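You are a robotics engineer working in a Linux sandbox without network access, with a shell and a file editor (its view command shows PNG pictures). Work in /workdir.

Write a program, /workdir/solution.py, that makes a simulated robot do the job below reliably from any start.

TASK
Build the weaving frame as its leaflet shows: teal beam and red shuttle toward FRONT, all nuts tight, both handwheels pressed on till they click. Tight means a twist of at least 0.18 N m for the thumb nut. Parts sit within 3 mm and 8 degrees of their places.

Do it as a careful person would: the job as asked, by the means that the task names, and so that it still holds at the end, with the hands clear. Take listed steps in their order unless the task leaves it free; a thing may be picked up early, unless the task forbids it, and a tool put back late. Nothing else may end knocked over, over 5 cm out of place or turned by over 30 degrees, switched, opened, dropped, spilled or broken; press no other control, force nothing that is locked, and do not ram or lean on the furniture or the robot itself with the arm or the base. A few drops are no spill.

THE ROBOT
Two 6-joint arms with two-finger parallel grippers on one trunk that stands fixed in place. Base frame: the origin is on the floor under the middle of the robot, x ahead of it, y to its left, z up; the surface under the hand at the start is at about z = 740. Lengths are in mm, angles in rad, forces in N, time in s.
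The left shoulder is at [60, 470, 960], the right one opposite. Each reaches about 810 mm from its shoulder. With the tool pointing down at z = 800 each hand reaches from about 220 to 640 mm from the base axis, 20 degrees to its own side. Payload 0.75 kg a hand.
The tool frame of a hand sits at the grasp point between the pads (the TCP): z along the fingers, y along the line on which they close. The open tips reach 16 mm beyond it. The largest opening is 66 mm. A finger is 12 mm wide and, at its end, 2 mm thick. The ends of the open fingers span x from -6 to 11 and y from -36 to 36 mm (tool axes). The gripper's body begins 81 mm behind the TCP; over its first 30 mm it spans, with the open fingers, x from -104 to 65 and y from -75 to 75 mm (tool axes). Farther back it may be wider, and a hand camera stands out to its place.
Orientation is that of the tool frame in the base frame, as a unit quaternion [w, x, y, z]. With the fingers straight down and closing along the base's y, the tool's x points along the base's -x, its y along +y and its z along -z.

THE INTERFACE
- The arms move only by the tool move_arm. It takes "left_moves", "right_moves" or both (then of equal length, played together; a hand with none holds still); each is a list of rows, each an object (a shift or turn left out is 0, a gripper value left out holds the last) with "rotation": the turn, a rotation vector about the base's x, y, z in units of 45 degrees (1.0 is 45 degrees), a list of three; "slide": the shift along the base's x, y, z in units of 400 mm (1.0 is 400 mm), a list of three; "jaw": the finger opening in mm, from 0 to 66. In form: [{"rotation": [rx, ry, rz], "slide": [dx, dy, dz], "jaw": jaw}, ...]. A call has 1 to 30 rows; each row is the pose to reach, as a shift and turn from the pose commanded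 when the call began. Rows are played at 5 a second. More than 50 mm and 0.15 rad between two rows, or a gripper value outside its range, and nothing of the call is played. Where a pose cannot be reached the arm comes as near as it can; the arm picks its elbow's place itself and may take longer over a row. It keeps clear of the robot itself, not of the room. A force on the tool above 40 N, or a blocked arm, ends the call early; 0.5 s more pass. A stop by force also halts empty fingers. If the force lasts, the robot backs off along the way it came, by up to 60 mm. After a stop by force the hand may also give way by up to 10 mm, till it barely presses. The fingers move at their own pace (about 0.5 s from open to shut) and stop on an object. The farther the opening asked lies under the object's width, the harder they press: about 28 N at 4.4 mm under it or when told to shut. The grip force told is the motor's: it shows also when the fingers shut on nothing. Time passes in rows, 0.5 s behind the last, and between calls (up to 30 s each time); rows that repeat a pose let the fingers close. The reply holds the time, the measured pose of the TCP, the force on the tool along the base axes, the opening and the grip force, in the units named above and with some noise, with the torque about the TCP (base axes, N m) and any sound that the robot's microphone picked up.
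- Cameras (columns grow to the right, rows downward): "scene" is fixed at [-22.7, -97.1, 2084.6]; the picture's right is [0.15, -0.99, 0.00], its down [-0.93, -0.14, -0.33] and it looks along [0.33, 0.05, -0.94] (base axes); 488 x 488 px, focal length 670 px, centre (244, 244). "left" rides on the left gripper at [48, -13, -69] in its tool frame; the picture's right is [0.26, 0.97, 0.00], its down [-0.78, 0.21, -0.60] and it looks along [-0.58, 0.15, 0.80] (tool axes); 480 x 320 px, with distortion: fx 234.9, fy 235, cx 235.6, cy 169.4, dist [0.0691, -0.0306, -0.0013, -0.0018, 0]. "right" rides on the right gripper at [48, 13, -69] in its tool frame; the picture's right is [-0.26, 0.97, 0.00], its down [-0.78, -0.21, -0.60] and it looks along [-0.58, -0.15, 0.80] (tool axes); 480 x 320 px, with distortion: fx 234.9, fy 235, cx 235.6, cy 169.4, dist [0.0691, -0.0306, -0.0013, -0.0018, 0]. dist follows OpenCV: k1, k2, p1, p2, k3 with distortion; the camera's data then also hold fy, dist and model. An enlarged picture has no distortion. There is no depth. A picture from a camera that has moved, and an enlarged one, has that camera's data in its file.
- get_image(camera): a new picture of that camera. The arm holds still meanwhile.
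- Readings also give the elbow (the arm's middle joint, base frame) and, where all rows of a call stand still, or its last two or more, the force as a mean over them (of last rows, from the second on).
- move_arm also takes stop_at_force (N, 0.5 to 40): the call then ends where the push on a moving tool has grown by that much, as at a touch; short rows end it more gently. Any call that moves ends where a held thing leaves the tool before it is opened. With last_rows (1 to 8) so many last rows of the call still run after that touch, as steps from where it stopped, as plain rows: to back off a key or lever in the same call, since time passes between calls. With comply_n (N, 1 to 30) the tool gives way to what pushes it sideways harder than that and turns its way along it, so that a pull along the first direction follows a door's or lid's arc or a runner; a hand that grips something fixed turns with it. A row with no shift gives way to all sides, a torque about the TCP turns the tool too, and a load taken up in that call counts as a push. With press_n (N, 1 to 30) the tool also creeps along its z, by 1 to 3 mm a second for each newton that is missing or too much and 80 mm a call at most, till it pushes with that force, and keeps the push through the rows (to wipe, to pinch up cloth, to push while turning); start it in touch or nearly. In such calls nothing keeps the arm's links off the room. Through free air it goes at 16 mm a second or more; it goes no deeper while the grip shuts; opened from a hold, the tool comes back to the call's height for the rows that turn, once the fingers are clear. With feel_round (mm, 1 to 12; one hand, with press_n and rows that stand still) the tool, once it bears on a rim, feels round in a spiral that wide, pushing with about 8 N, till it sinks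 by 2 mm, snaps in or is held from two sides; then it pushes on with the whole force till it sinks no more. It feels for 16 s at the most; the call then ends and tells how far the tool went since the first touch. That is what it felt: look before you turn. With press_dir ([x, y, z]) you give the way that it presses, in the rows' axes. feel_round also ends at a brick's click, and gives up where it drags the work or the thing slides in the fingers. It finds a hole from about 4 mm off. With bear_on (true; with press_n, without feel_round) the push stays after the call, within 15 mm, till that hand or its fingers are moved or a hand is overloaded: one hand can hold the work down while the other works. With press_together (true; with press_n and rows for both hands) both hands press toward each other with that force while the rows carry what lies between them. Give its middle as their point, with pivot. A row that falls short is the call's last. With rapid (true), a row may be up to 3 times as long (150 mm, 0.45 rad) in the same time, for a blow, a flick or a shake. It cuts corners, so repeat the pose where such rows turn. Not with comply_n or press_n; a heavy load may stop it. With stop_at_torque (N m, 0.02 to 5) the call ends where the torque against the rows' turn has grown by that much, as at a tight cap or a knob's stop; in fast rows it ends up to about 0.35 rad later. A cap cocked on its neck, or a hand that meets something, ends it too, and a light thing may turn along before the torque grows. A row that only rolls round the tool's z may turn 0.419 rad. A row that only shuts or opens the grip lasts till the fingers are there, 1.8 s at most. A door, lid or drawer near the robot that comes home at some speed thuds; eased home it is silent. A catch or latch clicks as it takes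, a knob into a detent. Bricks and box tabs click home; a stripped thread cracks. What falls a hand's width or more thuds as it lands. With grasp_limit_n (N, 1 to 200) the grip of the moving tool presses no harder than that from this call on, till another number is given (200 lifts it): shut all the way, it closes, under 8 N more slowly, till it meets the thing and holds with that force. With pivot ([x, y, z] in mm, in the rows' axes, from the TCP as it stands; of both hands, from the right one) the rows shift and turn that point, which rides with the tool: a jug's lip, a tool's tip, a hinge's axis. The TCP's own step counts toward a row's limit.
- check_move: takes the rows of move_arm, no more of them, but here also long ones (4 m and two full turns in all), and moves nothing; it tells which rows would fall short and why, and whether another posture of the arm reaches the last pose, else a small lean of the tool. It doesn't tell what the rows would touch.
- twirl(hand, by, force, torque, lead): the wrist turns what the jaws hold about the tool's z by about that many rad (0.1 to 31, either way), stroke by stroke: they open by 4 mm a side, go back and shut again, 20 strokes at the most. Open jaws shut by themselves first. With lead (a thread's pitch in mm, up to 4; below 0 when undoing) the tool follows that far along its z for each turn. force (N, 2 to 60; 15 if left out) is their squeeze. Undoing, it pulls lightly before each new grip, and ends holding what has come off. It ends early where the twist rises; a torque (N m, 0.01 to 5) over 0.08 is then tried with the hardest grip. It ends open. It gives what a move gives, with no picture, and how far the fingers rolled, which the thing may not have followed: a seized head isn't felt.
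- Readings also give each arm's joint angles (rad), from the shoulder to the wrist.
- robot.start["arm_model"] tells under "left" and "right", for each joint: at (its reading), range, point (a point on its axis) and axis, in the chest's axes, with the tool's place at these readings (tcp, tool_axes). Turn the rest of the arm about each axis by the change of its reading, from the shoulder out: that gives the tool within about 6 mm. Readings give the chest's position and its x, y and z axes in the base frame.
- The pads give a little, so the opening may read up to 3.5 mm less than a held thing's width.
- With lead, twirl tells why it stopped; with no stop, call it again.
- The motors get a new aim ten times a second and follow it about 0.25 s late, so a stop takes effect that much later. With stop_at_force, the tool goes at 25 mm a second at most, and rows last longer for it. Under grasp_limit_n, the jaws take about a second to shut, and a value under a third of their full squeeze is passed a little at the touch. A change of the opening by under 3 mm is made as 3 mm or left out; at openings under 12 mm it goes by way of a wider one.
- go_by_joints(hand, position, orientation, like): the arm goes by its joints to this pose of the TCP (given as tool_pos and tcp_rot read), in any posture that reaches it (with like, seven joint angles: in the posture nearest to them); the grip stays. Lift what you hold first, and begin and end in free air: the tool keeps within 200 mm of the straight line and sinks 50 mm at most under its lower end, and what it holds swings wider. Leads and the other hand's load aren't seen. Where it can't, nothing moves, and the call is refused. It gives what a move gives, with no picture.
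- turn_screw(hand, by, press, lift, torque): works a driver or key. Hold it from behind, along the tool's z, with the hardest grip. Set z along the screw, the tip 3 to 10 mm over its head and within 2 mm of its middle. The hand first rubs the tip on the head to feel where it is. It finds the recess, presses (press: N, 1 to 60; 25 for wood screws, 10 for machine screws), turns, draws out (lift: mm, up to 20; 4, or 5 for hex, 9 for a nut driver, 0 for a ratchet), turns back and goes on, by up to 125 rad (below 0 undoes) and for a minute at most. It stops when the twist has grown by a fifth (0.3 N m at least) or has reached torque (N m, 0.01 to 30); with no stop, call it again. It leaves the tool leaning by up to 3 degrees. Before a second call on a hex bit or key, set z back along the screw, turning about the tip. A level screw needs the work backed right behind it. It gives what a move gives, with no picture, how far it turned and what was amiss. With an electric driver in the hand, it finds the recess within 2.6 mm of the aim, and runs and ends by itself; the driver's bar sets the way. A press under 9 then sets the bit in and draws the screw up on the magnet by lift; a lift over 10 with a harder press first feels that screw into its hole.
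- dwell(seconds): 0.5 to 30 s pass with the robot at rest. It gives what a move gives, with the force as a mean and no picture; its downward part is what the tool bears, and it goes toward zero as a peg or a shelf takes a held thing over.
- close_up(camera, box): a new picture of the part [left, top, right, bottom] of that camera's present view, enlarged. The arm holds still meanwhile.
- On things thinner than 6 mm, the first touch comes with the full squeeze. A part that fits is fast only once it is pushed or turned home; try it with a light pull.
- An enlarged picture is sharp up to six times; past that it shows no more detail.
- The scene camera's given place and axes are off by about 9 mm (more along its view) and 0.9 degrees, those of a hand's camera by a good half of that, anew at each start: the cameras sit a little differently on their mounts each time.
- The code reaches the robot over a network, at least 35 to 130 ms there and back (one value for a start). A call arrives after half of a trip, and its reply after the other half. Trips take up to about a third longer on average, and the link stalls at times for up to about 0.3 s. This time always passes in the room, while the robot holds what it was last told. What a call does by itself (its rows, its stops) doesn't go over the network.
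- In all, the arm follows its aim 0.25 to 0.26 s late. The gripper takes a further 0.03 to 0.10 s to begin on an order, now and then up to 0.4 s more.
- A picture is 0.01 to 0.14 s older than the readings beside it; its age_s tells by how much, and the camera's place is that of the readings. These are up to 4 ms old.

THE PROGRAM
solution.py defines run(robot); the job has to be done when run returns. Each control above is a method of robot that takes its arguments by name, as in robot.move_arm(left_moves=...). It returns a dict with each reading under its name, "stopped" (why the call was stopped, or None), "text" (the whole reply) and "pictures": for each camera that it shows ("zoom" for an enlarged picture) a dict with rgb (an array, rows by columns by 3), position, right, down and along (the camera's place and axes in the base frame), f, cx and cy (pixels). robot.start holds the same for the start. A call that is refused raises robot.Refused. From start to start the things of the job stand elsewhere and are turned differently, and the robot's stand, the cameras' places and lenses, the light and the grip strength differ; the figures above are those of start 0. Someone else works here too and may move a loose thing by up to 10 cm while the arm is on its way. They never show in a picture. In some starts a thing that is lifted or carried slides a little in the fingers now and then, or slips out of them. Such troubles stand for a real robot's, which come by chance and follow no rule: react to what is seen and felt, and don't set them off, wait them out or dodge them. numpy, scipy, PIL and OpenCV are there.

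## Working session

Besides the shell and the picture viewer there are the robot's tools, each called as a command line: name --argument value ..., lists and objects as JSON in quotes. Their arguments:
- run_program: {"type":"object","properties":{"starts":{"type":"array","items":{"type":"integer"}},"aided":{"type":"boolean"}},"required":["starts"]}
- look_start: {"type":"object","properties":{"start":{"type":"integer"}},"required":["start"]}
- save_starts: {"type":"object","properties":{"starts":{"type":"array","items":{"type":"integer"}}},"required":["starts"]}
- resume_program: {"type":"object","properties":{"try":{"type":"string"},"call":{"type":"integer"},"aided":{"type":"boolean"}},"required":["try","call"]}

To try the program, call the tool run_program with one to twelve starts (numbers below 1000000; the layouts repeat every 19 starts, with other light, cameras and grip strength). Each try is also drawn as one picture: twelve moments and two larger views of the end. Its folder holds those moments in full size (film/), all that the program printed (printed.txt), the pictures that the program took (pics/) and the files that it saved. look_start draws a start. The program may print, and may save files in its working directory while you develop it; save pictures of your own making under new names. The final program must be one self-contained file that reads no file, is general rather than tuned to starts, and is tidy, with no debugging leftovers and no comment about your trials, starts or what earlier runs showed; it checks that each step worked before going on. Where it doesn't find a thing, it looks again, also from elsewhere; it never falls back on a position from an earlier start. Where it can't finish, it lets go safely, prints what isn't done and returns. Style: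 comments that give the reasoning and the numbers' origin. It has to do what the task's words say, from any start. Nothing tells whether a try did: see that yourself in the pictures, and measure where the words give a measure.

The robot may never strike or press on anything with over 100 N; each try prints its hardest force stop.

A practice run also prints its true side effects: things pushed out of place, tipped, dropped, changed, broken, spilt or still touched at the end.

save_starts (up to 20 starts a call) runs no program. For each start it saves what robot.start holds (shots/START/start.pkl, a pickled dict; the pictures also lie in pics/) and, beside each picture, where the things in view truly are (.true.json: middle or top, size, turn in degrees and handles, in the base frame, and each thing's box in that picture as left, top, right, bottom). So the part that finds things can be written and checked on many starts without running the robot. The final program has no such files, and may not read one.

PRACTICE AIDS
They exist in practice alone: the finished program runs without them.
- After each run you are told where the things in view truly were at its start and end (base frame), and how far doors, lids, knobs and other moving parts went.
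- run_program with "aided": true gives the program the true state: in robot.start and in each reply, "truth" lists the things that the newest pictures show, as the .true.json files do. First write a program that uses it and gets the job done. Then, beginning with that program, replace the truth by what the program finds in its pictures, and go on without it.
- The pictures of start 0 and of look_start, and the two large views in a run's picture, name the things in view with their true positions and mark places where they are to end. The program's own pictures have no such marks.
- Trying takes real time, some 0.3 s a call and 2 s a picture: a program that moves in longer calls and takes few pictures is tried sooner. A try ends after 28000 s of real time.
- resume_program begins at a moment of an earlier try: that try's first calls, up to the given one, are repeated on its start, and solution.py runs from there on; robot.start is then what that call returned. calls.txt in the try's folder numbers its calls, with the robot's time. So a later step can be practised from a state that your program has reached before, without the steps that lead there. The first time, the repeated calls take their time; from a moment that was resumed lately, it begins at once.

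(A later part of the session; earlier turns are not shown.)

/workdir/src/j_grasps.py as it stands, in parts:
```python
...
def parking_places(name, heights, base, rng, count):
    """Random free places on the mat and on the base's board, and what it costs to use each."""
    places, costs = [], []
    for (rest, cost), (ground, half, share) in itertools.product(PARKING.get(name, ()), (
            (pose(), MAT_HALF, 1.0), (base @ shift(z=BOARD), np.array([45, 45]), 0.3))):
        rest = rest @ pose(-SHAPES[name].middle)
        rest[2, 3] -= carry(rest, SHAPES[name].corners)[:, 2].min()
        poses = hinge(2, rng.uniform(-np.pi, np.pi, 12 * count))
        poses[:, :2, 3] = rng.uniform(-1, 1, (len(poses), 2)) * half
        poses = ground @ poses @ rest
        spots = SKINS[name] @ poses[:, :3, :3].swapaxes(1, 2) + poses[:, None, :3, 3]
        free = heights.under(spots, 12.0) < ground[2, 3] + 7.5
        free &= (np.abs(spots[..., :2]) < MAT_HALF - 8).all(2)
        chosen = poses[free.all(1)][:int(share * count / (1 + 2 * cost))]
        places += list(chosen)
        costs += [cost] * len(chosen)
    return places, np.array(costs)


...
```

```bash
cd /workdir && cat src/m_dragging.py src/n_job.py
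```

```text
# ======================================================================================
# Sliding the frame. Some seats lie beyond either arm, the far nuts nearly always, so a
# hand takes the frame by a side and draws it over the mat. Here places on the mat are
# complex numbers, and a pose is a place and a heading of length one.
# ======================================================================================

HANDLES = [-98.0, -46.5, -15.5, 15.5, 46.5, 98.0]  # places along a side
GYRATION = 125.0  # the lever of the base's friction against turning
GRIP_LEVER = 40.0  # the grip holds 0.6 N m and the frame drags with 9 N; two thirds are used
STRIDE, STRIDES = 10.0, 14
WRIST_REACH = 588.0  # from the shoulder, with the elbow still well bent
FOOTPRINT = np.array([115 + 86j, -115 + 86j, -115 - 97j, 115 - 97j])  # the wheels included
# What a seat that comes within reach is worth, and what it costs to get there.
SEAT_WORTH, DRAG_COST, BLOCKER_COST = 3.5, 2.0, 2.5


def planar(points):
    return points[..., 0] + 1j * points[..., 1]


def spatial(places):
    return np.stack([places.real, places.imag, 0 * places.real], -1)


def drag_path(handle, way, share):
    """The base's poses, from its own frame, as a handle draws it with its middle going one
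    way and the grip bearing that share of its torque: friction's limit is an ellipsoid."""
    rate = 0.0
    for _ in range(4):
        torque = share * GRIP_LEVER * np.hypot(1, GYRATION * rate)
        rate = ((handle.conjugate() * way).imag + torque) / GYRATION ** 2 + 1e-9
    headings = np.exp(1j * rate * STRIDE * np.arange(STRIDES + 1) / abs(way + 1j * rate * handle))
    return way * (headings - 1) / (1j * rate), headings


class Stand:
    """A pose of the frame, the drags that lead to it and the loose parts that are in their way."""

    def __init__(self, place, heading, legs, blockers):
        self.place, self.heading, self.legs, self.blockers = place, heading, legs, blockers
        self.T = flat(place.real, place.imag, 0, np.angle(heading))
        self.score = self.serves = None


class DragPlanner:
    def __init__(self, bench):
        self.bench, self.to_base = bench, inverse(bench.base.T)
        self.shoulders = np.array([carry(arm.model.stand(), SHOULDER * (1, arm.side, 1))
                                   for arm in bench.arms])
        self.bare = bench.heights(bench.parts)
        self.framed = bench.heights(bench.loose)
        self.movable = [part for part in bench.loose if part.holder is None and part.name in PARKING
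                        and part not in bench.aboard]
        fixed = [carry(t.T, s.corners) for t in bench.things for s in t.shape.solids[t.name == "mat":]
                 if t.name == "mat" or t in bench.loose and t.holder is None and t.name not in PARKING]
        outlines = [np.concatenate(fixed)] + [carry(p.T, SKINS[p.name]) for p in self.movable]
        # Each obstacle is a few points, marked with a bit: the first for all that is fixed.
        self.points, self.bits = [], []
        for bit, outline in [(1, c) for c in fixed] + [(2 << k, c) for k, c in enumerate(outlines[1:])]:
            box_corners = cv2.boxPoints(cv2.minAreaRect(outline[:, :2].astype(np.float32)))
            ring = planar(np.r_[box_corners, box_corners[:1]])
            for a, b in zip(ring, ring[1:]):
                some = np.linspace(a, b, 2 + int(abs(b - a) / (400 if bit == 1 else 25)))[1:]
                self.points += list(some)
                self.bits += [bit] * len(some)
        self.points, self.bits = np.array(self.points), np.array(self.bits)
        self._list_drags()
        self.seats = [(seat, self._ways_to(seat)) for seat in bench.seats if seat.part is None]

    def wrists(self, tools):
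        """For tool poses in the room: the wrists' places on the base, and how far over the
        mat from a shoulder they may be."""
        points = backed_off(tools, HOVER)[:, :3, 3] - HAND * tools[:, :3, 2]
        rise = points[:, 2] - self.shoulders[0, 2]
        return planar(carry(self.to_base, points)), np.sqrt(WRIST_REACH ** 2 - rise ** 2)

    def _list_drags(self):
        self.handles, paths, wrists, reaches = [], [], [], []
        for side in (part for part in self.bench.frame if part.name == "side"):
            heights = self.bench.heights(self.bench.loose + [side])
            for x in HANDLES:
                tools = side.T @ np.array([g[0] for g in grasps_at((x, 0, 33), EY, 20, ASLANT)])
                cost, openings = squeeze(tools, 20, heights)
                wrist, reach = self.wrists(tools)
                reach[np.isinf(cost)] = 0
                for angle, share in itertools.product(range(0, 360, 30), (-1, 0, 1)):
                    self.handles.append((self.to_base @ tools, cost, openings))
                    paths.append(drag_path(planar(carry(self.to_base @ side.T, (x, 0, 0))),
                                           np.exp(1j * angle * DEG), share))
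                    wrists.append(wrist[::2])
                    reaches.append(np.maximum(reach[::2], reach[1::2]))
        self.paths, self.grips, self.reaches = np.array(paths), np.array(wrists), np.array(reaches)

    def _ways_to(self, seat):
        """For each arm: the wrist's places, reaches and costs with which it can serve a seat."""
        bench, grasps = self.bench, GRASPS[seat.name]
        stance = bench.base.T @ seat.last_held
        tools = stance @ grasps.twins @ grasps.poses[:, None]
        setting = holds(None, seat.name, [stance], self.framed, seat.grasps)[0]
        setting += 1.5 * (1 + tools[..., 2, 2])
        parts = [part for part in bench.loose if part.name == seat.name]
        ways = []
        for arm in bench.arms:
            taking = np.full(len(tools), MOVE_COST if seat.name in PARKING else np.inf)
            for part in parts:
                if part.holder is None:
                    taking = np.minimum(taking, holds(arm, seat.name, [part.T], self.bare)[0].min(1))
                elif part.holder is arm:
                    taking[part.grasp] = 0
            cost = (setting + taking[:, None]).ravel()
            order = np.argsort(cost)[:np.isfinite(cost).sum()]
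            wrist, reach = self.wrists(tools.reshape(-1, 4, 4)[order])
            _, first = np.unique(np.round(wrist / 20), return_index=True)
            ways.append((wrist[first], reach[first], cost[order][first]))
        return ways

    def judge(self, places, headings):
        """For poses of the frame: the worth of the seats that can be served there, in their
        order, less a little for how far off the next is; and whether any can be served."""
        worth, count = np.zeros((2, len(places)))
        going = np.ones(len(places), bool)
        shoulders = (planar(self.shoulders)[:, None] - places) / headings
        for _, group in itertools.groupby(self.seats, lambda pair: pair[0].step):
            shorts = []
            for seat, ways in group:
                gain, short = np.zeros(len(places)), np.full(len(places), 400.0)
                for own, other, (wrist, reach, cost) in zip(shoulders, shoulders[::-1], ways):
                    beyond = np.abs(own[:, None] - wrist) - reach
                    if seat.name == "wheel":  # the other hand, leaning, reaches 100 mm farther
                        spot = 15.5 * np.sign(seat.T[0, 3]) + STUD_Y * 1j
                        beyond = np.maximum(beyond, np.abs(other - spot)[:, None] - WRIST_REACH - 70)
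                    gains = np.maximum(SEAT_WORTH - cost + beyond.clip(-30) / -60, 0.5) * (beyond < 0)
                    gain = np.maximum(gain, gains.max(1, initial=0))
                    short = np.minimum(short, beyond.min(1, initial=400))
                worth += gain * going
                count += (short < 0) * going
                shorts.append(np.maximum(short, 0))
            worth -= np.sum(shorts, 0) / 50 * going
            going &= np.max(shorts, 0) == 0
        return worth, count > 0

    def hits(self, places, headings, margin):
        """The bits of the obstacles that the frame comes that near to, at each pose."""
        low, high = FOOTPRINT[2] - margin * (1 + 1j), FOOTPRINT[0] + margin * (1 + 1j)
        points = (self.points - places[..., None]) * headings[..., None].conj()
        inside = ((points.real > low.real) & (points.real < high.real)
                  & (points.imag > low.imag) & (points.imag < high.imag))
        corners = spatial(places[..., None] + headings[..., None] * FOOTPRINT)
        studs = spatial(places[..., None] + headings[..., None] * planar(np.array(CORNERS)))
        barred = ((self.bare.under(corners, margin) > margin / 2 + 1).any(-1)
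                  | (np.abs(studs[..., :2]) > MAT_HALF + 12 - margin).any((-1, -2)))
        return np.bitwise_or.reduce(self.bits * inside, -1) | barred

    def follow_on(self, stand):
        """The poses that one more drag leads to: places, headings, blockers, drags, strides."""
        places = stand.place + stand.heading * self.paths[:, 0]
        headings = stand.heading * self.paths[:, 1]
        able = np.zeros(places.shape, bool)
        for arm, shoulder in zip(self.bench.arms, planar(self.shoulders)):
            apart_ = np.abs(((shoulder - places) / headings)[..., None] - self.grips[:, None])
            within = np.logical_and.accumulate(apart_ < self.reaches[:, None], 1).any(2)
            able |= within & (arm.load is None)
        # A frame that stands close to something may be drawn away from it.
        bits = np.ones(places.shape, int)
        for strides, margin in ((slice(1, 3), 2.0), (slice(3, None), 12.0)):
            some = able[:, strides]
            bits[:, strides][some] = self.hits(places[:, strides][some], headings[:, strides][some], margin)
        bits[:, 0] = stand.blockers
        bits = np.bitwise_or.accumulate(bits, 1)
        drags, strides = np.nonzero((bits & 1 == 0) & (np.arange(STRIDES + 1) > 2))
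        return places[drags, strides], headings[drags, strides], bits[drags, strides], drags, strides

    def stands(self, depth=5, width=30):
        """Poses worth going to, best first, from a beam search over drags."""
        base = self.bench.base.T
        front = [Stand(planar(base[:3, 3]), np.exp(1j * yaw_of(base)), [], 0)]
        worth, serves = self.judge(np.array([front[0].place]), np.array([front[0].heading]))
        front[0].score, front[0].serves = worth[0], serves[0]
        found = list(front)
        for level in range(1, depth + 1) if len(self.paths) else ():
            ends = [self.follow_on(stand) for stand in front]
            if not ends:
                break
            parents = np.repeat(np.arange(len(front)), [len(end[0]) for end in ends])
            places, headings, bits, drags, strides = (np.concatenate(c) for c in zip(*ends))
            cost = DRAG_COST * level + 0.02 * strides + BLOCKER_COST * sum(
                bits >> k & 1 for k in range(1, len(self.movable) + 1))
            order = thinned(places, headings, cost, 8.0)
            worth, serves = self.judge(places[order], headings[order])
            score, before, front = worth - cost[order], front, []
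            picks = thinned(places[order], headings[order], -score, 25.0)[:width]
            for k, value, good in zip(order[picks], score[picks], serves[picks]):
                parent = before[parents[k]]
                front.append(Stand(places[k], headings[k],
                                   parent.legs + [(parent, drags[k], strides[k])], bits[k]))
                front[-1].score, front[-1].serves = value, good
            found += front
        return sorted((stand for stand in found if stand.serves), key=lambda stand: -stand.score)

    def track(self, leg):
        """The base's poses along a drag."""
        stand, drag, strides = leg
        return stand.T @ np.array([flat(p.real, p.imag, 0, np.angle(h))
                                   for p, h in self.paths[drag].T[:strides + 1]])

    def grip_for(self, leg, heights):
        """The best arm, grasp (in the base's frame) and opening for a drag, or None."""
        track, (grasps, price, openings) = self.track(leg), self.handles[leg[1]]
        tools = (track[:, None] @ grasps).reshape(-1, 4, 4)
        clear = heights.clear(tools, np.r_[BODY_SKIN, finger_points(38)], 6.0)
        choices = []
        for arm in (arm for arm in self.bench.arms if arm.load is None):
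            cost = np.where(clear, strain(arm, tools), np.inf).reshape(len(track), -1).max(0) + price
            rolls = arm.model.joints(tools)[:, 5].reshape(len(track), -1)
            cost[np.ptp(rolls, axis=0) > np.pi] = np.inf
            choices += [(cost.min(), arm, grasps[cost.argmin()], openings[cost.argmin()])]
        best = min(choices, key=lambda choice: choice[0])
        return best[1:] if np.isfinite(best[0]) else None


def thinned(places, headings, cost, cell):
    """The cheapest pose in each cell of so many mm, cheapest first."""
    order = np.argsort(cost)
    cells = np.rint(np.c_[places.real, places.imag, 120 * np.angle(headings)][order] / cell)
    return order[np.sort(np.unique(cells @ (1e6, 1e3, 1), return_index=True)[1])]


class Dragging(Fastening):
    @property
    def aboard(self):
        """The loose parts that lie on the base, and go where it goes."""
        return [part for part in self.loose if part.holder is None and part.T is not None
                and (np.abs(carry(inverse(self.base.T), part.middle)[:2]) < (115, 86)).all()]

    def put_frame(self, T):
        motion = T @ inverse(self.base.T)
        for part in self.frame + self.aboard:
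            part.T = motion @ part.T

    def drag(self, arm, grasp, opening, track):
        """Takes the frame by a side and draws it along a track of poses."""
        self.rest(arm.other)
        self.travel(arm, arm.model.joints(backed_off(self.base.T @ grasp, HOVER)), opening)
        if not self.measure_frame(arm.look()):
            raise Trouble("the frame is not where it was", self.base)
        self.reach_for(arm, self.base, grasp)
        arm.grip(0)
        width = arm.opening
        if abs(width - 19.5) > 3:
            raise Trouble(f"the fingers shut to {width} mm on the frame", self.base)

        def hand():
            """The fingertips' place and the heading of their closing line."""
            return flat(*carry(arm.tool, PINCH), np.arctan2(arm.tool[1, 1], arm.tool[0, 1]))

        held = inverse(self.base.T) @ hand()
        marks = track @ held
        for _ in range(len(marks) + 12):
            # The arm is soft and trails by up to 30 mm, so its aim is led on by what is missing.
            misses = gap(hand(), marks)
            nearest = np.linalg.norm(misses[:, :2], axis=1).argmin()
            step = misses[min(nearest + 1, len(marks) - 1)] * (1, 1, 0, 0, 0, 1)
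            pried = arm.opening > width + 2 or np.linalg.norm(arm.force) > 28
            log('   drag', nearest, step[[0, 1, 5]] * [1, 1, 1e3], arm.force, arm.torque[2], arm.opening)  #DEV
            if pried or np.linalg.norm(step[:2]) < 3:
                break
            step[2] = np.clip(0.4 * arm.force[2] - 0.4, -2, 2)  # neither lift it nor press it down
            tool = inverse(arm.bias) @ nudge(hand(), 0.9 * step) @ inverse(hand()) @ arm.tool
            if arm.reaches(tool[None])[0] < -0.05:
                break
            if arm.jog(arm.model.joints(tool) - arm.q, 2)["stopped"]:
                break
        arm.ease()
        T = hand() @ inverse(held)
        self.put_frame(flat(*T[:2, 3], 0, yaw_of(T)))
        log('  dragged', gap(track[-1], self.base.T)[[0, 1, 5]] * [1, 1, 1e3])  #DEV
        self.let_go(arm, opening)
        self.measure(self.frame, arm.look(), doubt_of(2, 0.15, 0.04, 2))
        self.find_frame(arm)
        log('  measured', gap(track[-1], self.base.T)[[0, 1, 5]] * [1, 1, 1e3])  #DEV

# ======================================================================================
# The job: the leaflet's steps in their order, and carrying on when one goes wrong.
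# ======================================================================================

class Job(Dragging):
    @property
    def due(self):
        """The seats of the present step that are not done."""
        waiting = [seat for seat in self.seats if not seat.done]
        return [seat for seat in waiting if seat.step == waiting[0].step]

    def best_move(self, relays):
        """The cheapest move toward a due seat, or None. A part in the hand comes first, and
        parts near the frame are used up early, since they hem it in."""
        held = [part for part in self.loose if part.holder is not None]
        moves, places = [], {}
        for part in held or self.loose:
            seats = [seat for seat in self.due if seat.name == part.name and seat.part is None]
            if not seats:
                continue
            if relays and part.name not in places:
                places[part.name] = parking_places(part.name, self.heights(), self.base.T, self.rng, 40)
            move = plan_move(self, part, seats, *places.get(part.name, ()))
            moves += [move] * bool(np.isfinite(move.cost))
        return min(moves, default=None, key=lambda move: move.cost + np.linalg.norm(
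            move.part.middle - self.base.middle) / 400)

    def clearing_move(self, part, tracks=()):
        """The cheapest move that parks a part away from the frame's tracks, or None."""
        swept = [(self.base.shape, T) for track in tracks for T in track]
        places, prices = parking_places(part.name, self.heights([part], swept), self.base.T, self.rng, 60)
        if not places:
            return None
        prices += [max(280 - abs(T[1, 3]), 0) / 100 for T in places]
        move = plan_move(self, part, [], places, prices)
        return move if np.isfinite(move.cost) else None

    def carry_out(self, move):
        arm, part, seat = move.arm, move.part, move.seat
        log('MOVE', part.name, arm.name, move.cost, 'to', seat.T[:2, 3] if seat else move.goal[:3, 3], 'lean', move.grasp[:3, 2])  #DEV
        self.grudges[part, arm, move.number] += 0.5  # should the move fail, another is tried
        if part.holder is None:
            self.take(move)
        if seat is None:
            self.park(move)
        elif part.name == "wheel":
            self.push_on(move)
        elif part.name == "nut":
            self.insert(move)
            self.start_nut(arm, seat)
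        else:
            self.let_go(arm, self.insert(move))
            self.confirm(arm, part, seat)
            seat.done = True
        self.grudges[part, arm, move.number] -= 0.5

    def serves_at(self, stand, blockers):
        """Whether a due seat can be served with the frame there and those parts out of the way."""
        kept = [part.T for part in self.parts]
        self.put_frame(stand.T)
        for part in blockers:
            part.T = kept[self.parts.index(part)] if part.T is None else self.spare_pose(part)
        serves = bool(self.best_move(False) or self.best_move(True))
        for part, T in zip(self.parts, kept):
            part.T = T
        return serves

    def spare_pose(self, part):
        """A stand-in for the place where a part will be parked: by the nearer front corner."""
        return shift(*(np.array([-120, np.copysign(320, part.middle[1])]) - part.middle[:2])) @ part.T

    def make_way(self):
        """No part can go straight to its seat: relays one, clears the way or drags the frame."""
        planner = DragPlanner(self)
        for stand in planner.stands()[:40]:
            blockers = [part for k, part in enumerate(planner.movable) if stand.blockers & 2 << k]
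            if not stand.legs:
                move = self.best_move(True)
                if move is not None:
                    return self.carry_out(move)
                continue
            heights = self.heights(self.frame + self.aboard + blockers)
            grips = [planner.grip_for(leg, heights) for leg in stand.legs]
            if None in grips or not self.serves_at(stand, blockers):
                continue
            tracks = [planner.track(leg) for leg in stand.legs]
            log('PLAN', [(round(t[-1, 0, 3]), round(t[-1, 1, 3]), round(yaw_of(t[-1]) / DEG)) for t in tracks], [p.name for p in blockers], stand.score)  #DEV
            if not blockers:
                return self.drag(*grips[0], tracks[0])
            move = self.clearing_move(blockers[0], tracks)
            if move is not None:
                return self.carry_out(move)
        raise Trouble(f"no way to bring the {self.due[0].name} to its place")

    def advance(self):
        for seat in self.due:
            if seat.part is not None:
                return self.tighten(seat) if seat.name == "nut" else self.push_home(seat)
        move = self.best_move(False)
        return self.make_way() if move is None else self.carry_out(move)
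```

```bash
cd /workdir && cat dev/devlog.py dev/sim.py dev/off.py dev/lg.sh dev/v.py
```

```text
import pickle as _pk, time as _tm, os as _os
np.set_printoptions(suppress=True,linewidth=200)
_LOGF=open('log.txt','w'); _T0=_tm.time(); _LOG=dict(n=0,calls=0,clock=0.,last=None)
def log(*a,view=None):
    if view is not None:
        _LOG['n']+=1; view.number=_LOG['n']; a=(f'#{view.number}',)+a
        _os.makedirs('views',exist_ok=True)
        b=_LOG.get('bench')
        _pk.dump(dict(rgb=cv2.imencode('.png',np.clip(np.rint(view.rgb/view.tint),0,255).astype(np.uint8))[1],tint=view.tint,f=view.f,centre=view.centre,T=view.T,
          things=[(t.name,t.T) for t in b.things if t.holder is None] if b else [],
          riders=[(t.name,T,2*t.shape.solids[1].corners[0,1] if t.name=='fingers' else None) for t,T in view.riders]),open(f'views/{view.number:03d}.pkl','wb'))
    print(f'[{_LOG["calls"]} {_LOG["clock"]:.0f}s {_tm.time()-_T0:.0f}]',*[round(float(x),2) if isinstance(x,(float,np.floating)) else np.round(x,2) if isinstance(x,np.ndarray) else x for x in a],flush=True,file=_LOGF)
class _Counted:
    def __init__(s,r): s.r=r; s.start=r.start; s.Refused=r.Refused
    def __getattr__(s,k):
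        def f(**kw):
            rep=getattr(s.r,k)(**kw); _LOG['calls']+=1; _LOG['clock']=rep.get('clock',_LOG['clock']); _LOG['last']=rep
            if rep.get('stopped') or 'ound' in rep['text'] or k=='twirl': log('   >>',k,repr(rep.get('stopped')),[l for l in rep['text'].splitlines() if not l.startswith(('left_','right_','chest','clock'))])
            return rep
        return f
def checkpoint(b):
    _os.makedirs('state',exist_ok=True)
    d=dict(calls=_LOG['calls'],parts=[{k:(v.name if k=='holder' and v else b.seats.index(v) if k=='seat' and v else v) for k,v in p.__dict__.items() if k!='shape'} for p in b.parts],
      arms=[dict(model=a.model.__dict__,aim=a.aim,bias=a.bias,tint=a.tint,q=a.q) for a in b.arms],
      done=[s.done for s in b.seats],
      extra={k:v for k,v in b.__dict__.items() if isinstance(v,(np.ndarray,int,float))})
    _pk.dump(d,open(f'state/{_LOG["calls"]}.pkl','wb')); log('CHECKPOINT',_LOG['calls'])
def restore(cls,robot,path):
    d=_pk.load(open(path,'rb')); robot.start['pictures']={'scene':None}
    g=globals(); old=g['find_mat']; g['find_mat']=lambda *a:pose((480,0,749)); b=cls(robot); g['find_mat']=old
    for a,s in zip(b.arms,d['arms']):
        a.model.__dict__.update(s['model']); a.aim,a.bias,a.tint,a.q=s['aim'],s['bias'],s['tint'],s['q']
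        if a.aim.shape!=(6,): a.assume(0)
    for p,s in zip(b.parts,d['parts']):
        p.__dict__.update(s)
        if p.T is not None: p.T=pose(p.T[:3,3],Rotation.from_matrix(p.T[:3,:3]).as_matrix())
        if p.holder: p.holder=[a for a in b.arms if a.name==p.holder][0]; p.holder.load=p
        if p.seat is not None: p.seat=b.seats[p.seat]; p.seat.part=p
    for s,f in zip(b.seats,d.get('done',[s.part is not None for s in b.seats])): s.done=f
    b.__dict__.update(d['extra']); _LOG['calls']=d['calls']; _LOG['bench']=b
    return b
# offline run of the planners with a teleporting executor
from off import *
class Sim(Job):
    n=0
    def carry_out(self,m):
        p=m.part; self.n+=1
        self.say.append(f"{p.name[:5]}:{m.arm.name[0]}{m.cost:.1f}"+('' if m.seat else f'>park{m.goal[:3,3].round().astype(int).tolist()}'))
        p.T=m.goal if m.seat is None else self.base.T@m.seat.T
        if m.seat: p.seat=m.seat; m.seat.part=p; m.seat.done=True
    def drag(self,arm,grasp,opening,track):
        self.n+=1; T=nudge(track[-1],self.rng.normal(0,1,6)*(3,3,0,0,0,0.03)); self.put_frame(T)
        self.say.append(f"DRAG:{arm.name[0]}({T[0,3]:.0f},{T[1,3]:.0f},{yaw_of(T)/DEG:.0f})")
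import core
if 'v' not in sys.argv: core.log=lambda *a,**k:None
for k in [int(a) for a in sys.argv[1:] if a.isdigit()]:
    b=layout(k,Sim); b.say=[]; t=time.time(); b.rng=np.random.default_rng(int(os.environ.get('SEED',0)))
    try:
        while b.due and b.n<50: b.advance()
    except Trouble as e: b.say.append('TROUBLE '+str(e))
    d=sum('DRAG' in s for s in b.say); pk=sum('park' in s for s in b.say)
    print(k,'OK' if not b.due else 'FAIL',f'drags {d} parks {pk} {time.time()-t:.0f}s',' '.join(b.say) if b.due or 'q' not in sys.argv else '',flush=True)
from core import *
class FakeRobot:
    start={}
def load_bench(path,cls=None,dxy=(0,0)):
    d=pickle.load(open(path,'rb')); cls=cls or Bench
    r=FakeRobot(); r.start={'pictures':{'scene':None}}
    for n in ('left','right'):
        r.start.update({n+'_joint angles':list(np.insert(REST,2,0)),n+'_tcp_rot':[0,0,1,0],n+'_tool_pos':[0,0,0],n+'_width':66,n+'_ft_force':[0,0,0],n+'_wrist_torque':[0,0,0]})
    import core; old=core.find_mat; core.find_mat=lambda *a:pose((480,0,749)); b=cls(r); core.find_mat=old
    for a,s in zip(b.arms,d['arms']):
        a.model.__dict__.update(s['model']); a.model.first_stand=shift(-dxy[0],-dxy[1])@a.model.first_stand; a.q=REST.copy(); a.assume(0)
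    for p,s in zip(b.parts,d['parts']): p.T=s['T']
    return b
STATES={0:'021_start0/state/44',7:'021_start7/state/44',13:'021_start13/state/44',8:'012_start8/state/44',1:'023_start20/state/44',2:'023_start21/state/44',3:'023_start22/state/44',4:'023_start23/state/46',5:'023_start24/state/44',6:'023_start25/state/44',9:'023_start28/state/44',10:'023_start29/state/46'}
def layout(k,cls=None):
    fake={15:(5,(0,50)),18:(13,(-100,0)),12:(2,(0,50)),17:(10,(-50,0)),16:(3,(-50,50))}
    k,d=fake.get(k,(k,(0,0)))
    return load_bench(f'/workdir/runs/{STATES[k]}.pkl',cls,d)
def load_full(path,cls):
    b=load_bench(path,cls); d=pickle.load(open(path,'rb'))
    for a,s in zip(b.arms,d['arms']): a.q=s['q']; a.bias=s['bias']
    for p,s in zip(b.parts,d['parts']):
        if s['holder']: p.holder=[a for a in b.arms if a.name==s['holder']][0]; p.holder.load=p
        if s['seat'] is not None: p.seat=b.seats[s['seat']]; p.seat.part=p
    return b
#!/bin/bash
# lg.sh run [all] : compact log
f=$(ls -d /workdir/runs/$1* | head -1)/log.txt
if [ "$2" = all ]; then cat $f; else grep -vE "follow|steer| look |CHECKPOINT" $f; fi | sed -E 's/  */ /g; s/\[ /[/g; s/ \]/]/g; s/^\[([0-9]+) ([0-9]+s) [0-9]+\]/\1 \2/; s/(\.[0-9])[0-9]([] ])/\1\2/3g' | cut -c1-${W:-170}
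# usage: v.py run n n n ... [s=scale] [raw] : overlays of what the program believed when it took these views
from core import *
run=glob.glob('/workdir/runs/'+sys.argv[1]+'*')[0]; ns=[int(a) for a in sys.argv[2:] if a.isdigit()]
sc=([float(a[2:]) for a in sys.argv if a.startswith('s=')]+[1.5 if len(ns)<=4 else 1])[0]
ims=[]
for n in ns:
    v=load_view(f'{run}/views/{n:03d}.pkl'); g=min(2,110/np.median(v.rgb)) if np.median(v.rgb)<110 else 1
    ims.append(cv2.resize(np.clip(v.rgb*g,0,255).astype(np.uint8),None,fx=sc,fy=sc,interpolation=cv2.INTER_CUBIC) if 'raw' in sys.argv else overlay(v,v.things,sc=sc,gain=g,only=list(KINDS)))
sheet(ims,'/workdir/pics/a.png',cols=max(1,int(1500/(480*sc))),labels=ns)
```

View /workdir/start0/pics/000_scene.png

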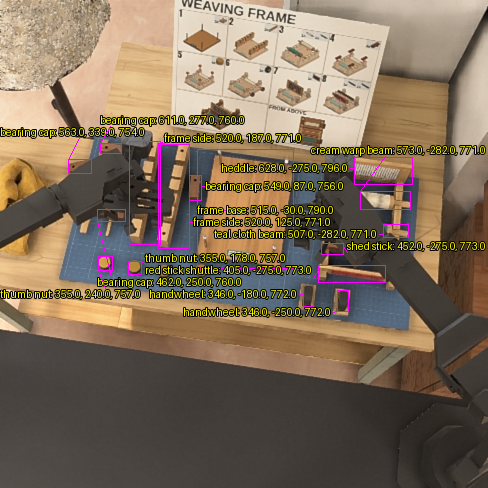

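```bash
cd /workdir && cat dev/core.py | head -40; cat dev/e28.py | head -30; sed -i 's/return places, np.array(costs)/return places, np.array(costs, float)/' src/j_grasps.py; cd dev; time python sim.py 8 0
```

```text
import sys,os,pickle,time,json,glob
sys.path.insert(0,'/workdir/dev')
for f in sorted(glob.glob('/workdir/src/*.py')): exec(compile(open(f).read(),f,'exec'))
np.set_printoptions(suppress=True,linewidth=200)
def log(*a,view=None): print(*[round(float(x),2) if isinstance(x,(float,np.floating)) else np.round(x,2) if isinstance(x,np.ndarray) else x for x in a])
from show import sheet
campose=camera_pose; VERBOSE=False
def load_view(path):
    d=pickle.load(open(path,'rb')); d['rgb']=cv2.imdecode(d['rgb'],1) if d['rgb'].ndim<3 else d['rgb']; v=View(dict(rgb=d['rgb'],f=d['f'],cx=d['centre'][0]+.5,cy=d['centre'][1]+.5),d['T'],d['tint'])
    v.riders=[(Thing(n,fingers_shape(w) if n=='fingers' else BODY if n=='body' else SHAPES[n],T),T) for n,T,w in d['riders']]; v.things=[Thing(n,SHAPES[n],T) for n,T in d.get('things',[])]; return v
def overlay(view,things,sc=2,only=None,gain=1):
    im=cv2.resize(np.clip(view.rgb*gain,0,255).astype(np.uint8),None,fx=sc,fy=sc,interpolation=cv2.INTER_CUBIC)
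    st=view.stage(things)
    for t,_ in st:
        if only and t.name not in only or t.name in('table','body'): continue
        e=Edges(view,st,t,1.5,spacing=4./sc)
        if not e.count: continue
        off,w=e.nearest(np.zeros(e.count),1.3)
        for (u,v),ww in zip(view.project(e.points),w):
            cv2.circle(im,(int(round(((u+.5)*sc-.5)*16)),int(round(((v+.5)*sc-.5)*16))),12,(0,255,0) if ww>.25 else (255,0,255),-1,cv2.LINE_AA,4)
    return im
def tr(b,key='wheel'):
    log('  truth',[(x['name'][:9],x['centre'],x.get('tilt')) for x in _LOG['last'].get('truth',[]) if key in x['name'] or 'base' in x['name'] or 'teal' in x['name']])
def poke_poses(point,leans,toward):
    out=[]
    for lean,az,roll in itertools.product(leans,range(-60,61,15),range(0,360,30)):
        d=turn(EZ*az*DEG)@toward
        R=turn(np.cross(-EZ,d)*lean*DEG)@turn(EZ*roll*DEG)@DOWN[:3,:3]
        out.append(pose(point-R@np.array([3.4,0,16]),R))
    return np.array(out)
def run(robot):
    b=restore(Handling,_Counted(robot),'/workdir/runs/029_start8/state/298.pkl')
    L,R=b.arms; nut=L.load
    L.read(robot.start); L.assume(0)
    seat=[s for s in b.seats if s.name=='nut' and s.T[0,3]<0 and s.T[1,3]>0][0]
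    nut.T,nut.holder,L.load=b.base.T@seat.T,None,None; seat.part,nut.seat=nut,seat
    L.line(shift(z=45)@L.tool); b.measure_frame(b.look(L))
    seat=[s for s in b.seats if s.name=='wheel' and s.T[0,3]<0][0]
    m=min([plan_move(b,p,[seat]) for p in b.parts if p.name=='wheel'],key=lambda m:m.cost); log('MOVE',m.arm.name,m.cost,m.grasp[:3,2],m.grasp[:3,0])
    b.take(m); w=m.part
    goal,opening=b.best_twin(R,b.base.T@shift(y=-25)@seat.T,m.width)
    b.travel(R,R.model.joints(goal@inverse(w.T)))
    v=b.look(R); b.measure_load(R,v); b.measure_frame(v); tr(b)
    P=poke_poses(carry(b.base.T,(-30,15,BOARD)),(0,15,30),-EY)
    h=b.heights(); cost=strain(L,P); ok=h.clear(shift(z=4)@P,np.r_[BODY_SKIN,finger_points(0)],3.5)
    ro=carry(R.tool,BODY_SKIN); dist=np.array([np.linalg.norm(carry(T,BODY_SKIN[::4])[:,None]-ro[::4],axis=2).min() for T in P])
    cost=np.where(ok&(dist>50),cost,np.inf); T=P[cost.argmin()]; log('poke',cost.min(),T[:3,2],dist[cost.argmin()])
    b.travel(L,L.model.joints(shift(z=60)@T),0); L.line(shift(z=4)@T,pace=12)
    checkpoint(b)
    rep=L.play([L.aim]*12,press_n=25,press_dir=[0,0,-1],bear_on=True); log(rep['text'].replace('\n','|')[-500:]); log(L.force,L.torque,gap(L.tool,T)*[1,1,1,1e3,1e3,1e3])
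    v=b.look(R); b.measure_load(R,v); b.measure_frame(v)
8 OK drags 1 parks 4 6s side:l2.2 side:l2.5 teal :r2.2 cream:r2.3 cap:l2.2 cap:l2.2 cap:l2.2 nut:l2.2>park[-92, 323, 0] DRAG:r(-61,5,-11) cap:l10.2>park[121, 181, 10] cap:l6.9>park[-76, 199, 6] cap:l2.3 nut:l2.3 nut:l2.3 nut:l2.4 nut:l4.5>park[-75, 9, 16] nut:r2.3 wheel:r3.5 wheel:r4.0 heddl:r2.2 shutt:r3.5 shed :r3.5
0 OK drags 4 parks 3 7s side:l2.2 nut:l2.2>park[-99, 335, 0] nut:r2.2>park[-117, -335, 0] DRAG:l(-36,-30,-8) DRAG:l(-47,47,-38) side:l2.2 teal :r2.4 cream:r2.4 cap:l2.2 cap:l2.2 cap:l3.0 DRAG:l(-34,8,-53) DRAG:r(-91,45,-85) cap:l2.8 nut:l2.3 nut:l2.3 nut:r2.3 nut:l4.4>park[-88, 20, 16] nut:r2.3 wheel:r3.6 wheel:r3.6 heddl:r2.2 shed :r3.5 shutt:r3.9
real	0m13.297s
user	0m13.195s
sys	0m0.304s
```

```bash
cd /workdir/dev; (python sim.py 1 2 3 4 5 6 7 > /tmp/s1.txt 2>&1 &  python sim.py 9 10 12 13 15 16 17 18 > /tmp/s2.txt 2>&1; wait); cat /tmp/s1.txt /tmp/s2.txt
```

```text
1 OK drags 3 parks 6 9s side:l3.1 nut:r2.2>park[-142, -283, 0] nut:l2.2>park[-96, 301, 0] DRAG:r(-70,28,105) side:l2.3 teal :r2.2 cream:r2.2 cap:l2.2 cap:l2.2 cap:l3.0 DRAG:r(-89,57,91) cap:l7.7>park[1, 233, 6] cap:l4.4>park[-105, 73, 22] cap:r2.2 nut:l2.3 nut:l2.3 nut:r2.2 DRAG:r(-56,-14,75) nut:l7.0>park[-135, 199, 0] nut:r4.8>park[38, -272, 0] nut:r2.2 wheel:r4.0 wheel:r4.2 heddl:r2.3 shed :r2.8 shutt:r3.4
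2 OK drags 3 parks 2 6s side:l2.2 nut:r2.2>park[-142, -283, 0] nut:r2.4>park[-117, -335, 0] DRAG:l(-46,62,-11) side:l2.2 teal :r2.2 cream:r2.2 cap:l2.2 cap:l2.3 cap:l2.5 cap:l5.6 nut:l2.3 nut:l2.3 DRAG:l(-47,116,-50) nut:r2.3 DRAG:l(-59,17,-86) nut:r2.3 wheel:r3.6 wheel:r3.6 heddl:r2.2 shed :r3.4 shutt:r3.6
3 OK drags 4 parks 9 19s side:l2.2 nut:l2.2>park[-140, 337, 0] nut:l2.7>park[-91, 244, 0] DRAG:l(-23,15,40) DRAG:l(-79,14,80) side:l2.5 teal :r2.2 cream:r2.4 cap:l2.2 cap:l2.2 cap:l2.6 DRAG:l(-95,26,89) cap:l8.2>park[-77, 195, 6] cap:l4.6>park[-108, 42, 22] cap:r2.3 nut:l2.3 nut:l2.3 nut:l4.5>park[-102, 1, 16] nut:r2.3 nut:l4.5>park[-98, 17, 16] nut:r2.3 wheel:r3.8 DRAG:r(-47,44,115) wheel:r15.7>park[48, -248, 8] wheel:r10.6>park[-50, 42, 24] wheel:l7.6>park[-91, 246, 8] wheel:l4.9 heddl:r2.3 shutt:r4.0 shed :r4.1
4 OK drags 2 parks 5 8s side:l2.5 DRAG:l(17,49,-19) side:l2.4 teal :r2.3 cream:r2.3 cap:l2.3 cap:l2.4 cap:l3.1 DRAG:r(-17,-8,-44) cap:l10.8>park[80, 207, 10] cap:l9.3>park[138, 179, 6] cap:l4.5>park[-78, 180, 6] cap:r2.3 nut:l2.3 nut:l2.4 nut:l4.6>park[-104, 129, 0] nut:r2.4 nut:l4.7>park[-143, 155, 0] nut:r2.5 wheel:r3.8 wheel:r4.2 heddl:r2.2 shutt:r3.0 shed :r3.5
5 OK drags 6 parks 4 10s side:l2.2 side:l4.5 teal :r2.2 cream:r5.6 cap:l2.2 cap:l2.9 cap:l3.4 nut:l2.2>park[-92, 323, 0] nut:l2.2>park[-133, 315, 0] DRAG:l(8,121,29) DRAG:l(-50,55,70) DRAG:l(-65,-6,85) cap:l10.6>park[10, 213, 10] cap:l6.8>park[73, 210, 6] cap:l2.2 nut:l2.3 nut:l2.4 DRAG:l(-8,-3,47) nut:l2.4 DRAG:l(13,34,17) DRAG:r(-54,-5,-20) nut:l2.4 wheel:r2.9 wheel:r3.1 heddl:r2.4 shutt:r3.6 shed :r4.0
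6 OK drags 5 parks 8 20s side:l2.9 nut:l2.2>park[-92, 307, 0] nut:l2.7>park[-124, 226, 0] DRAG:r(-52,20,33) nut:l2.2>park[-118, 336, 0] side:l6.1>park[127, 113, 0] nut:l2.4>park[44, 251, 0] DRAG:l(-36,76,-6) side:l4.5 teal :r2.2 cream:r2.3 cap:l2.5 cap:l3.5 cap:l4.3 DRAG:l(-25,8,-32) DRAG:r(-40,86,-69) DRAG:r(-94,106,-90) cap:l10.9>park[138, 224, 10] cap:l6.2 nut:l2.3 nut:l2.3 nut:l4.6>park[-105, 95, 16] nut:r2.4 nut:l4.6>park[-123, 103, 16] nut:r2.4 wheel:r3.0 wheel:r3.7 heddl:r2.2 shed :r2.9 shutt:r4.6
7 OK drags 2 parks 8 13s side:l2.2 side:l4.2 cream:r2.2 teal :r2.4 cap:l2.2 cap:l2.2 cap:l3.7 nut:l2.5>park[34, 251, 0] DRAG:r(-38,13,-179) cap:l3.3 nut:l2.3 nut:l2.3 nut:l2.3 DRAG:r(-43,-22,160) nut:l4.5>park[-56, -21, 16] nut:r2.3 wheel:r13.8>park[53, -231, 8] wheel:r9.5>park[-25, -23, 24] wheel:l6.9>park[-118, 309, 8] wheel:l4.2 wheel:r14.6>park[51, -231, 8] wheel:r10.0>park[-27, -10, 24] wheel:l7.4>park[-99, 217, 8] wheel:l4.7 heddl:r2.2 shed :r3.4 shutt:r3.7
9 OK drags 3 parks 2 5s side:l2.2 side:l3.0 cream:r2.3 teal :r5.7 cap:l2.2 cap:l2.4 cap:l2.8 DRAG:l(-2,3,-94) DRAG:r(-18,-4,-106) cap:l5.3>park[-14, -3, 22] cap:r2.7 nut:l2.3 nut:l2.3 nut:l2.3 DRAG:l(-91,8,-89) nut:l4.5>park[-101, -10, 16] nut:r2.3 wheel:r3.5 wheel:r3.9 heddl:r2.2 shed :r3.4 shutt:r4.3
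10 FAIL drags 3 parks 2 11s side:l2.3 nut:r2.2>park[-142, -283, 0] DRAG:l(13,53,-20) side:l2.5 cream:r2.2 teal :r2.2 cap:l2.2 cap:l2.2 DRAG:r(-32,34,-54) DRAG:r(-57,19,-65) cap:l5.8>park[-46, 29, 22] cap:r2.2 TROUBLE no way to bring the cap to its place
12 OK drags 2 parks 2 4s side:l2.2 side:l3.1 teal :r2.2 cream:r2.6 cap:l2.2 cap:l2.2 cap:l2.4 nut:l2.2>park[-99, 335, 0] DRAG:l(-47,-9,10) DRAG:r(-69,-25,-2) cap:l6.7 nut:l2.3 nut:l2.3 nut:l2.4 nut:l4.5>park[-64, -28, 16] nut:r2.3 wheel:r2.6 wheel:r3.6 heddl:r2.2 shutt:r2.9 shed :r3.5
13 OK drags 7 parks 9 21s side:r2.7 DRAG:r(21,-20,-11) side:l5.0>park[28, 107, 0] side:r2.5 teal :r2.2 cream:r2.2 cap:l2.5 nut:r2.2>park[-144, -295, 0] nut:r2.2>park[73, -282, 0] nut:r2.3>park[-120, -336, 0] cap:r8.5 DRAG:r(-27,67,-51) cap:l3.5 DRAG:r(-83,110,-82) DRAG:r(-96,123,-88) DRAG:l(-61,63,-96) DRAG:l(-93,125,-89) DRAG:r(-91,101,-93) cap:l14.3>park[50, 176, 10] cap:l13.8>park[-106, 88, 26] cap:r11.4>park[-95, -84, 10] cap:r8.0>park[47, -83, 6] cap:r2.2 nut:l2.3 nut:r2.3 nut:r2.4 nut:r4.6>park[-110, 105, 16] nut:l2.4 wheel:r3.0 wheel:r3.5 heddl:r2.2 shutt:r2.9 shed :r3.4
15 OK drags 16 parks 6 23s side:l2.2 side:l3.0 teal :r2.4 nut:l2.2>park[-99, 306, 0] nut:l2.5>park[9, 251, 0] nut:l2.5>park[92, 247, 0] DRAG:l(-2,41,-40) cream:r4.4 cap:l2.2 cap:l2.4 cap:l2.9 DRAG:l(-53,88,-50) DRAG:l(-49,109,-40) DRAG:l(-37,107,-30) DRAG:l(-32,81,-24) DRAG:l(-47,110,-32) DRAG:l(-26,139,-30) DRAG:l(-46,106,-36) DRAG:l(-35,113,-27) DRAG:l(-49,111,-38) DRAG:l(-53,85,-56) DRAG:l(-52,114,-55) DRAG:l(-34,120,-42) DRAG:l(-61,114,-29) cap:l10.6>park[92, 184, 10] cap:l9.7>park[62, -122, 6] cap:r4.7>park[-136, -43, 6] cap:l2.2 nut:l2.4 nut:l2.4 nut:l2.4 nut:l2.4 wheel:r3.6 wheel:r3.5 heddl:r5.2 DRAG:l(6,28,-15) DRAG:l(-45,-28,-16) shutt:r4.0 shed :r4.5
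16 OK drags 2 parks 3 6s side:l2.2 side:l3.2 teal :r2.2 cream:r2.6 cap:l2.2 cap:l2.4 cap:l2.7 nut:l2.2>park[-92, 323, 0] DRAG:r(-61,5,-11) DRAG:l(-68,-7,-5) cap:l5.1>park[-80, 9, 22] cap:r2.5 nut:l2.3 nut:l2.3 nut:l2.4 nut:l4.5>park[-70, -20, 16] nut:r2.3 wheel:r3.4 wheel:r3.6 heddl:r2.2 shutt:r3.5 shed :r3.7
17 FAIL drags 2 parks 2 10s side:l2.2 nut:l2.2>park[-139, 296, 0] DRAG:l(46,46,-29) side:l2.4 cream:r2.2 teal :r2.3 cap:l2.2 cap:l2.2 DRAG:r(-33,22,-58) cap:l4.8>park[-47, 25, 22] cap:r2.2 TROUBLE no way to bring the cap to its place
18 OK drags 1 parks 4 6s side:r2.2 side:l2.5 teal :r2.2 cream:r2.2 cap:l2.3 cap:l4.9 cap:r6.3 nut:l2.3>park[-92, 323, 0] DRAG:r(-51,-11,9) cap:l5.5>park[-46, 207, 6] cap:r2.2 nut:r2.3 nut:l2.4 nut:l4.5>park[-109, 111, 0] nut:r2.3 nut:l4.5>park[-119, 170, 0] nut:r2.3 wheel:r3.4 wheel:r4.3 heddl:r2.2 shed :r3.5 shutt:r3.5
```

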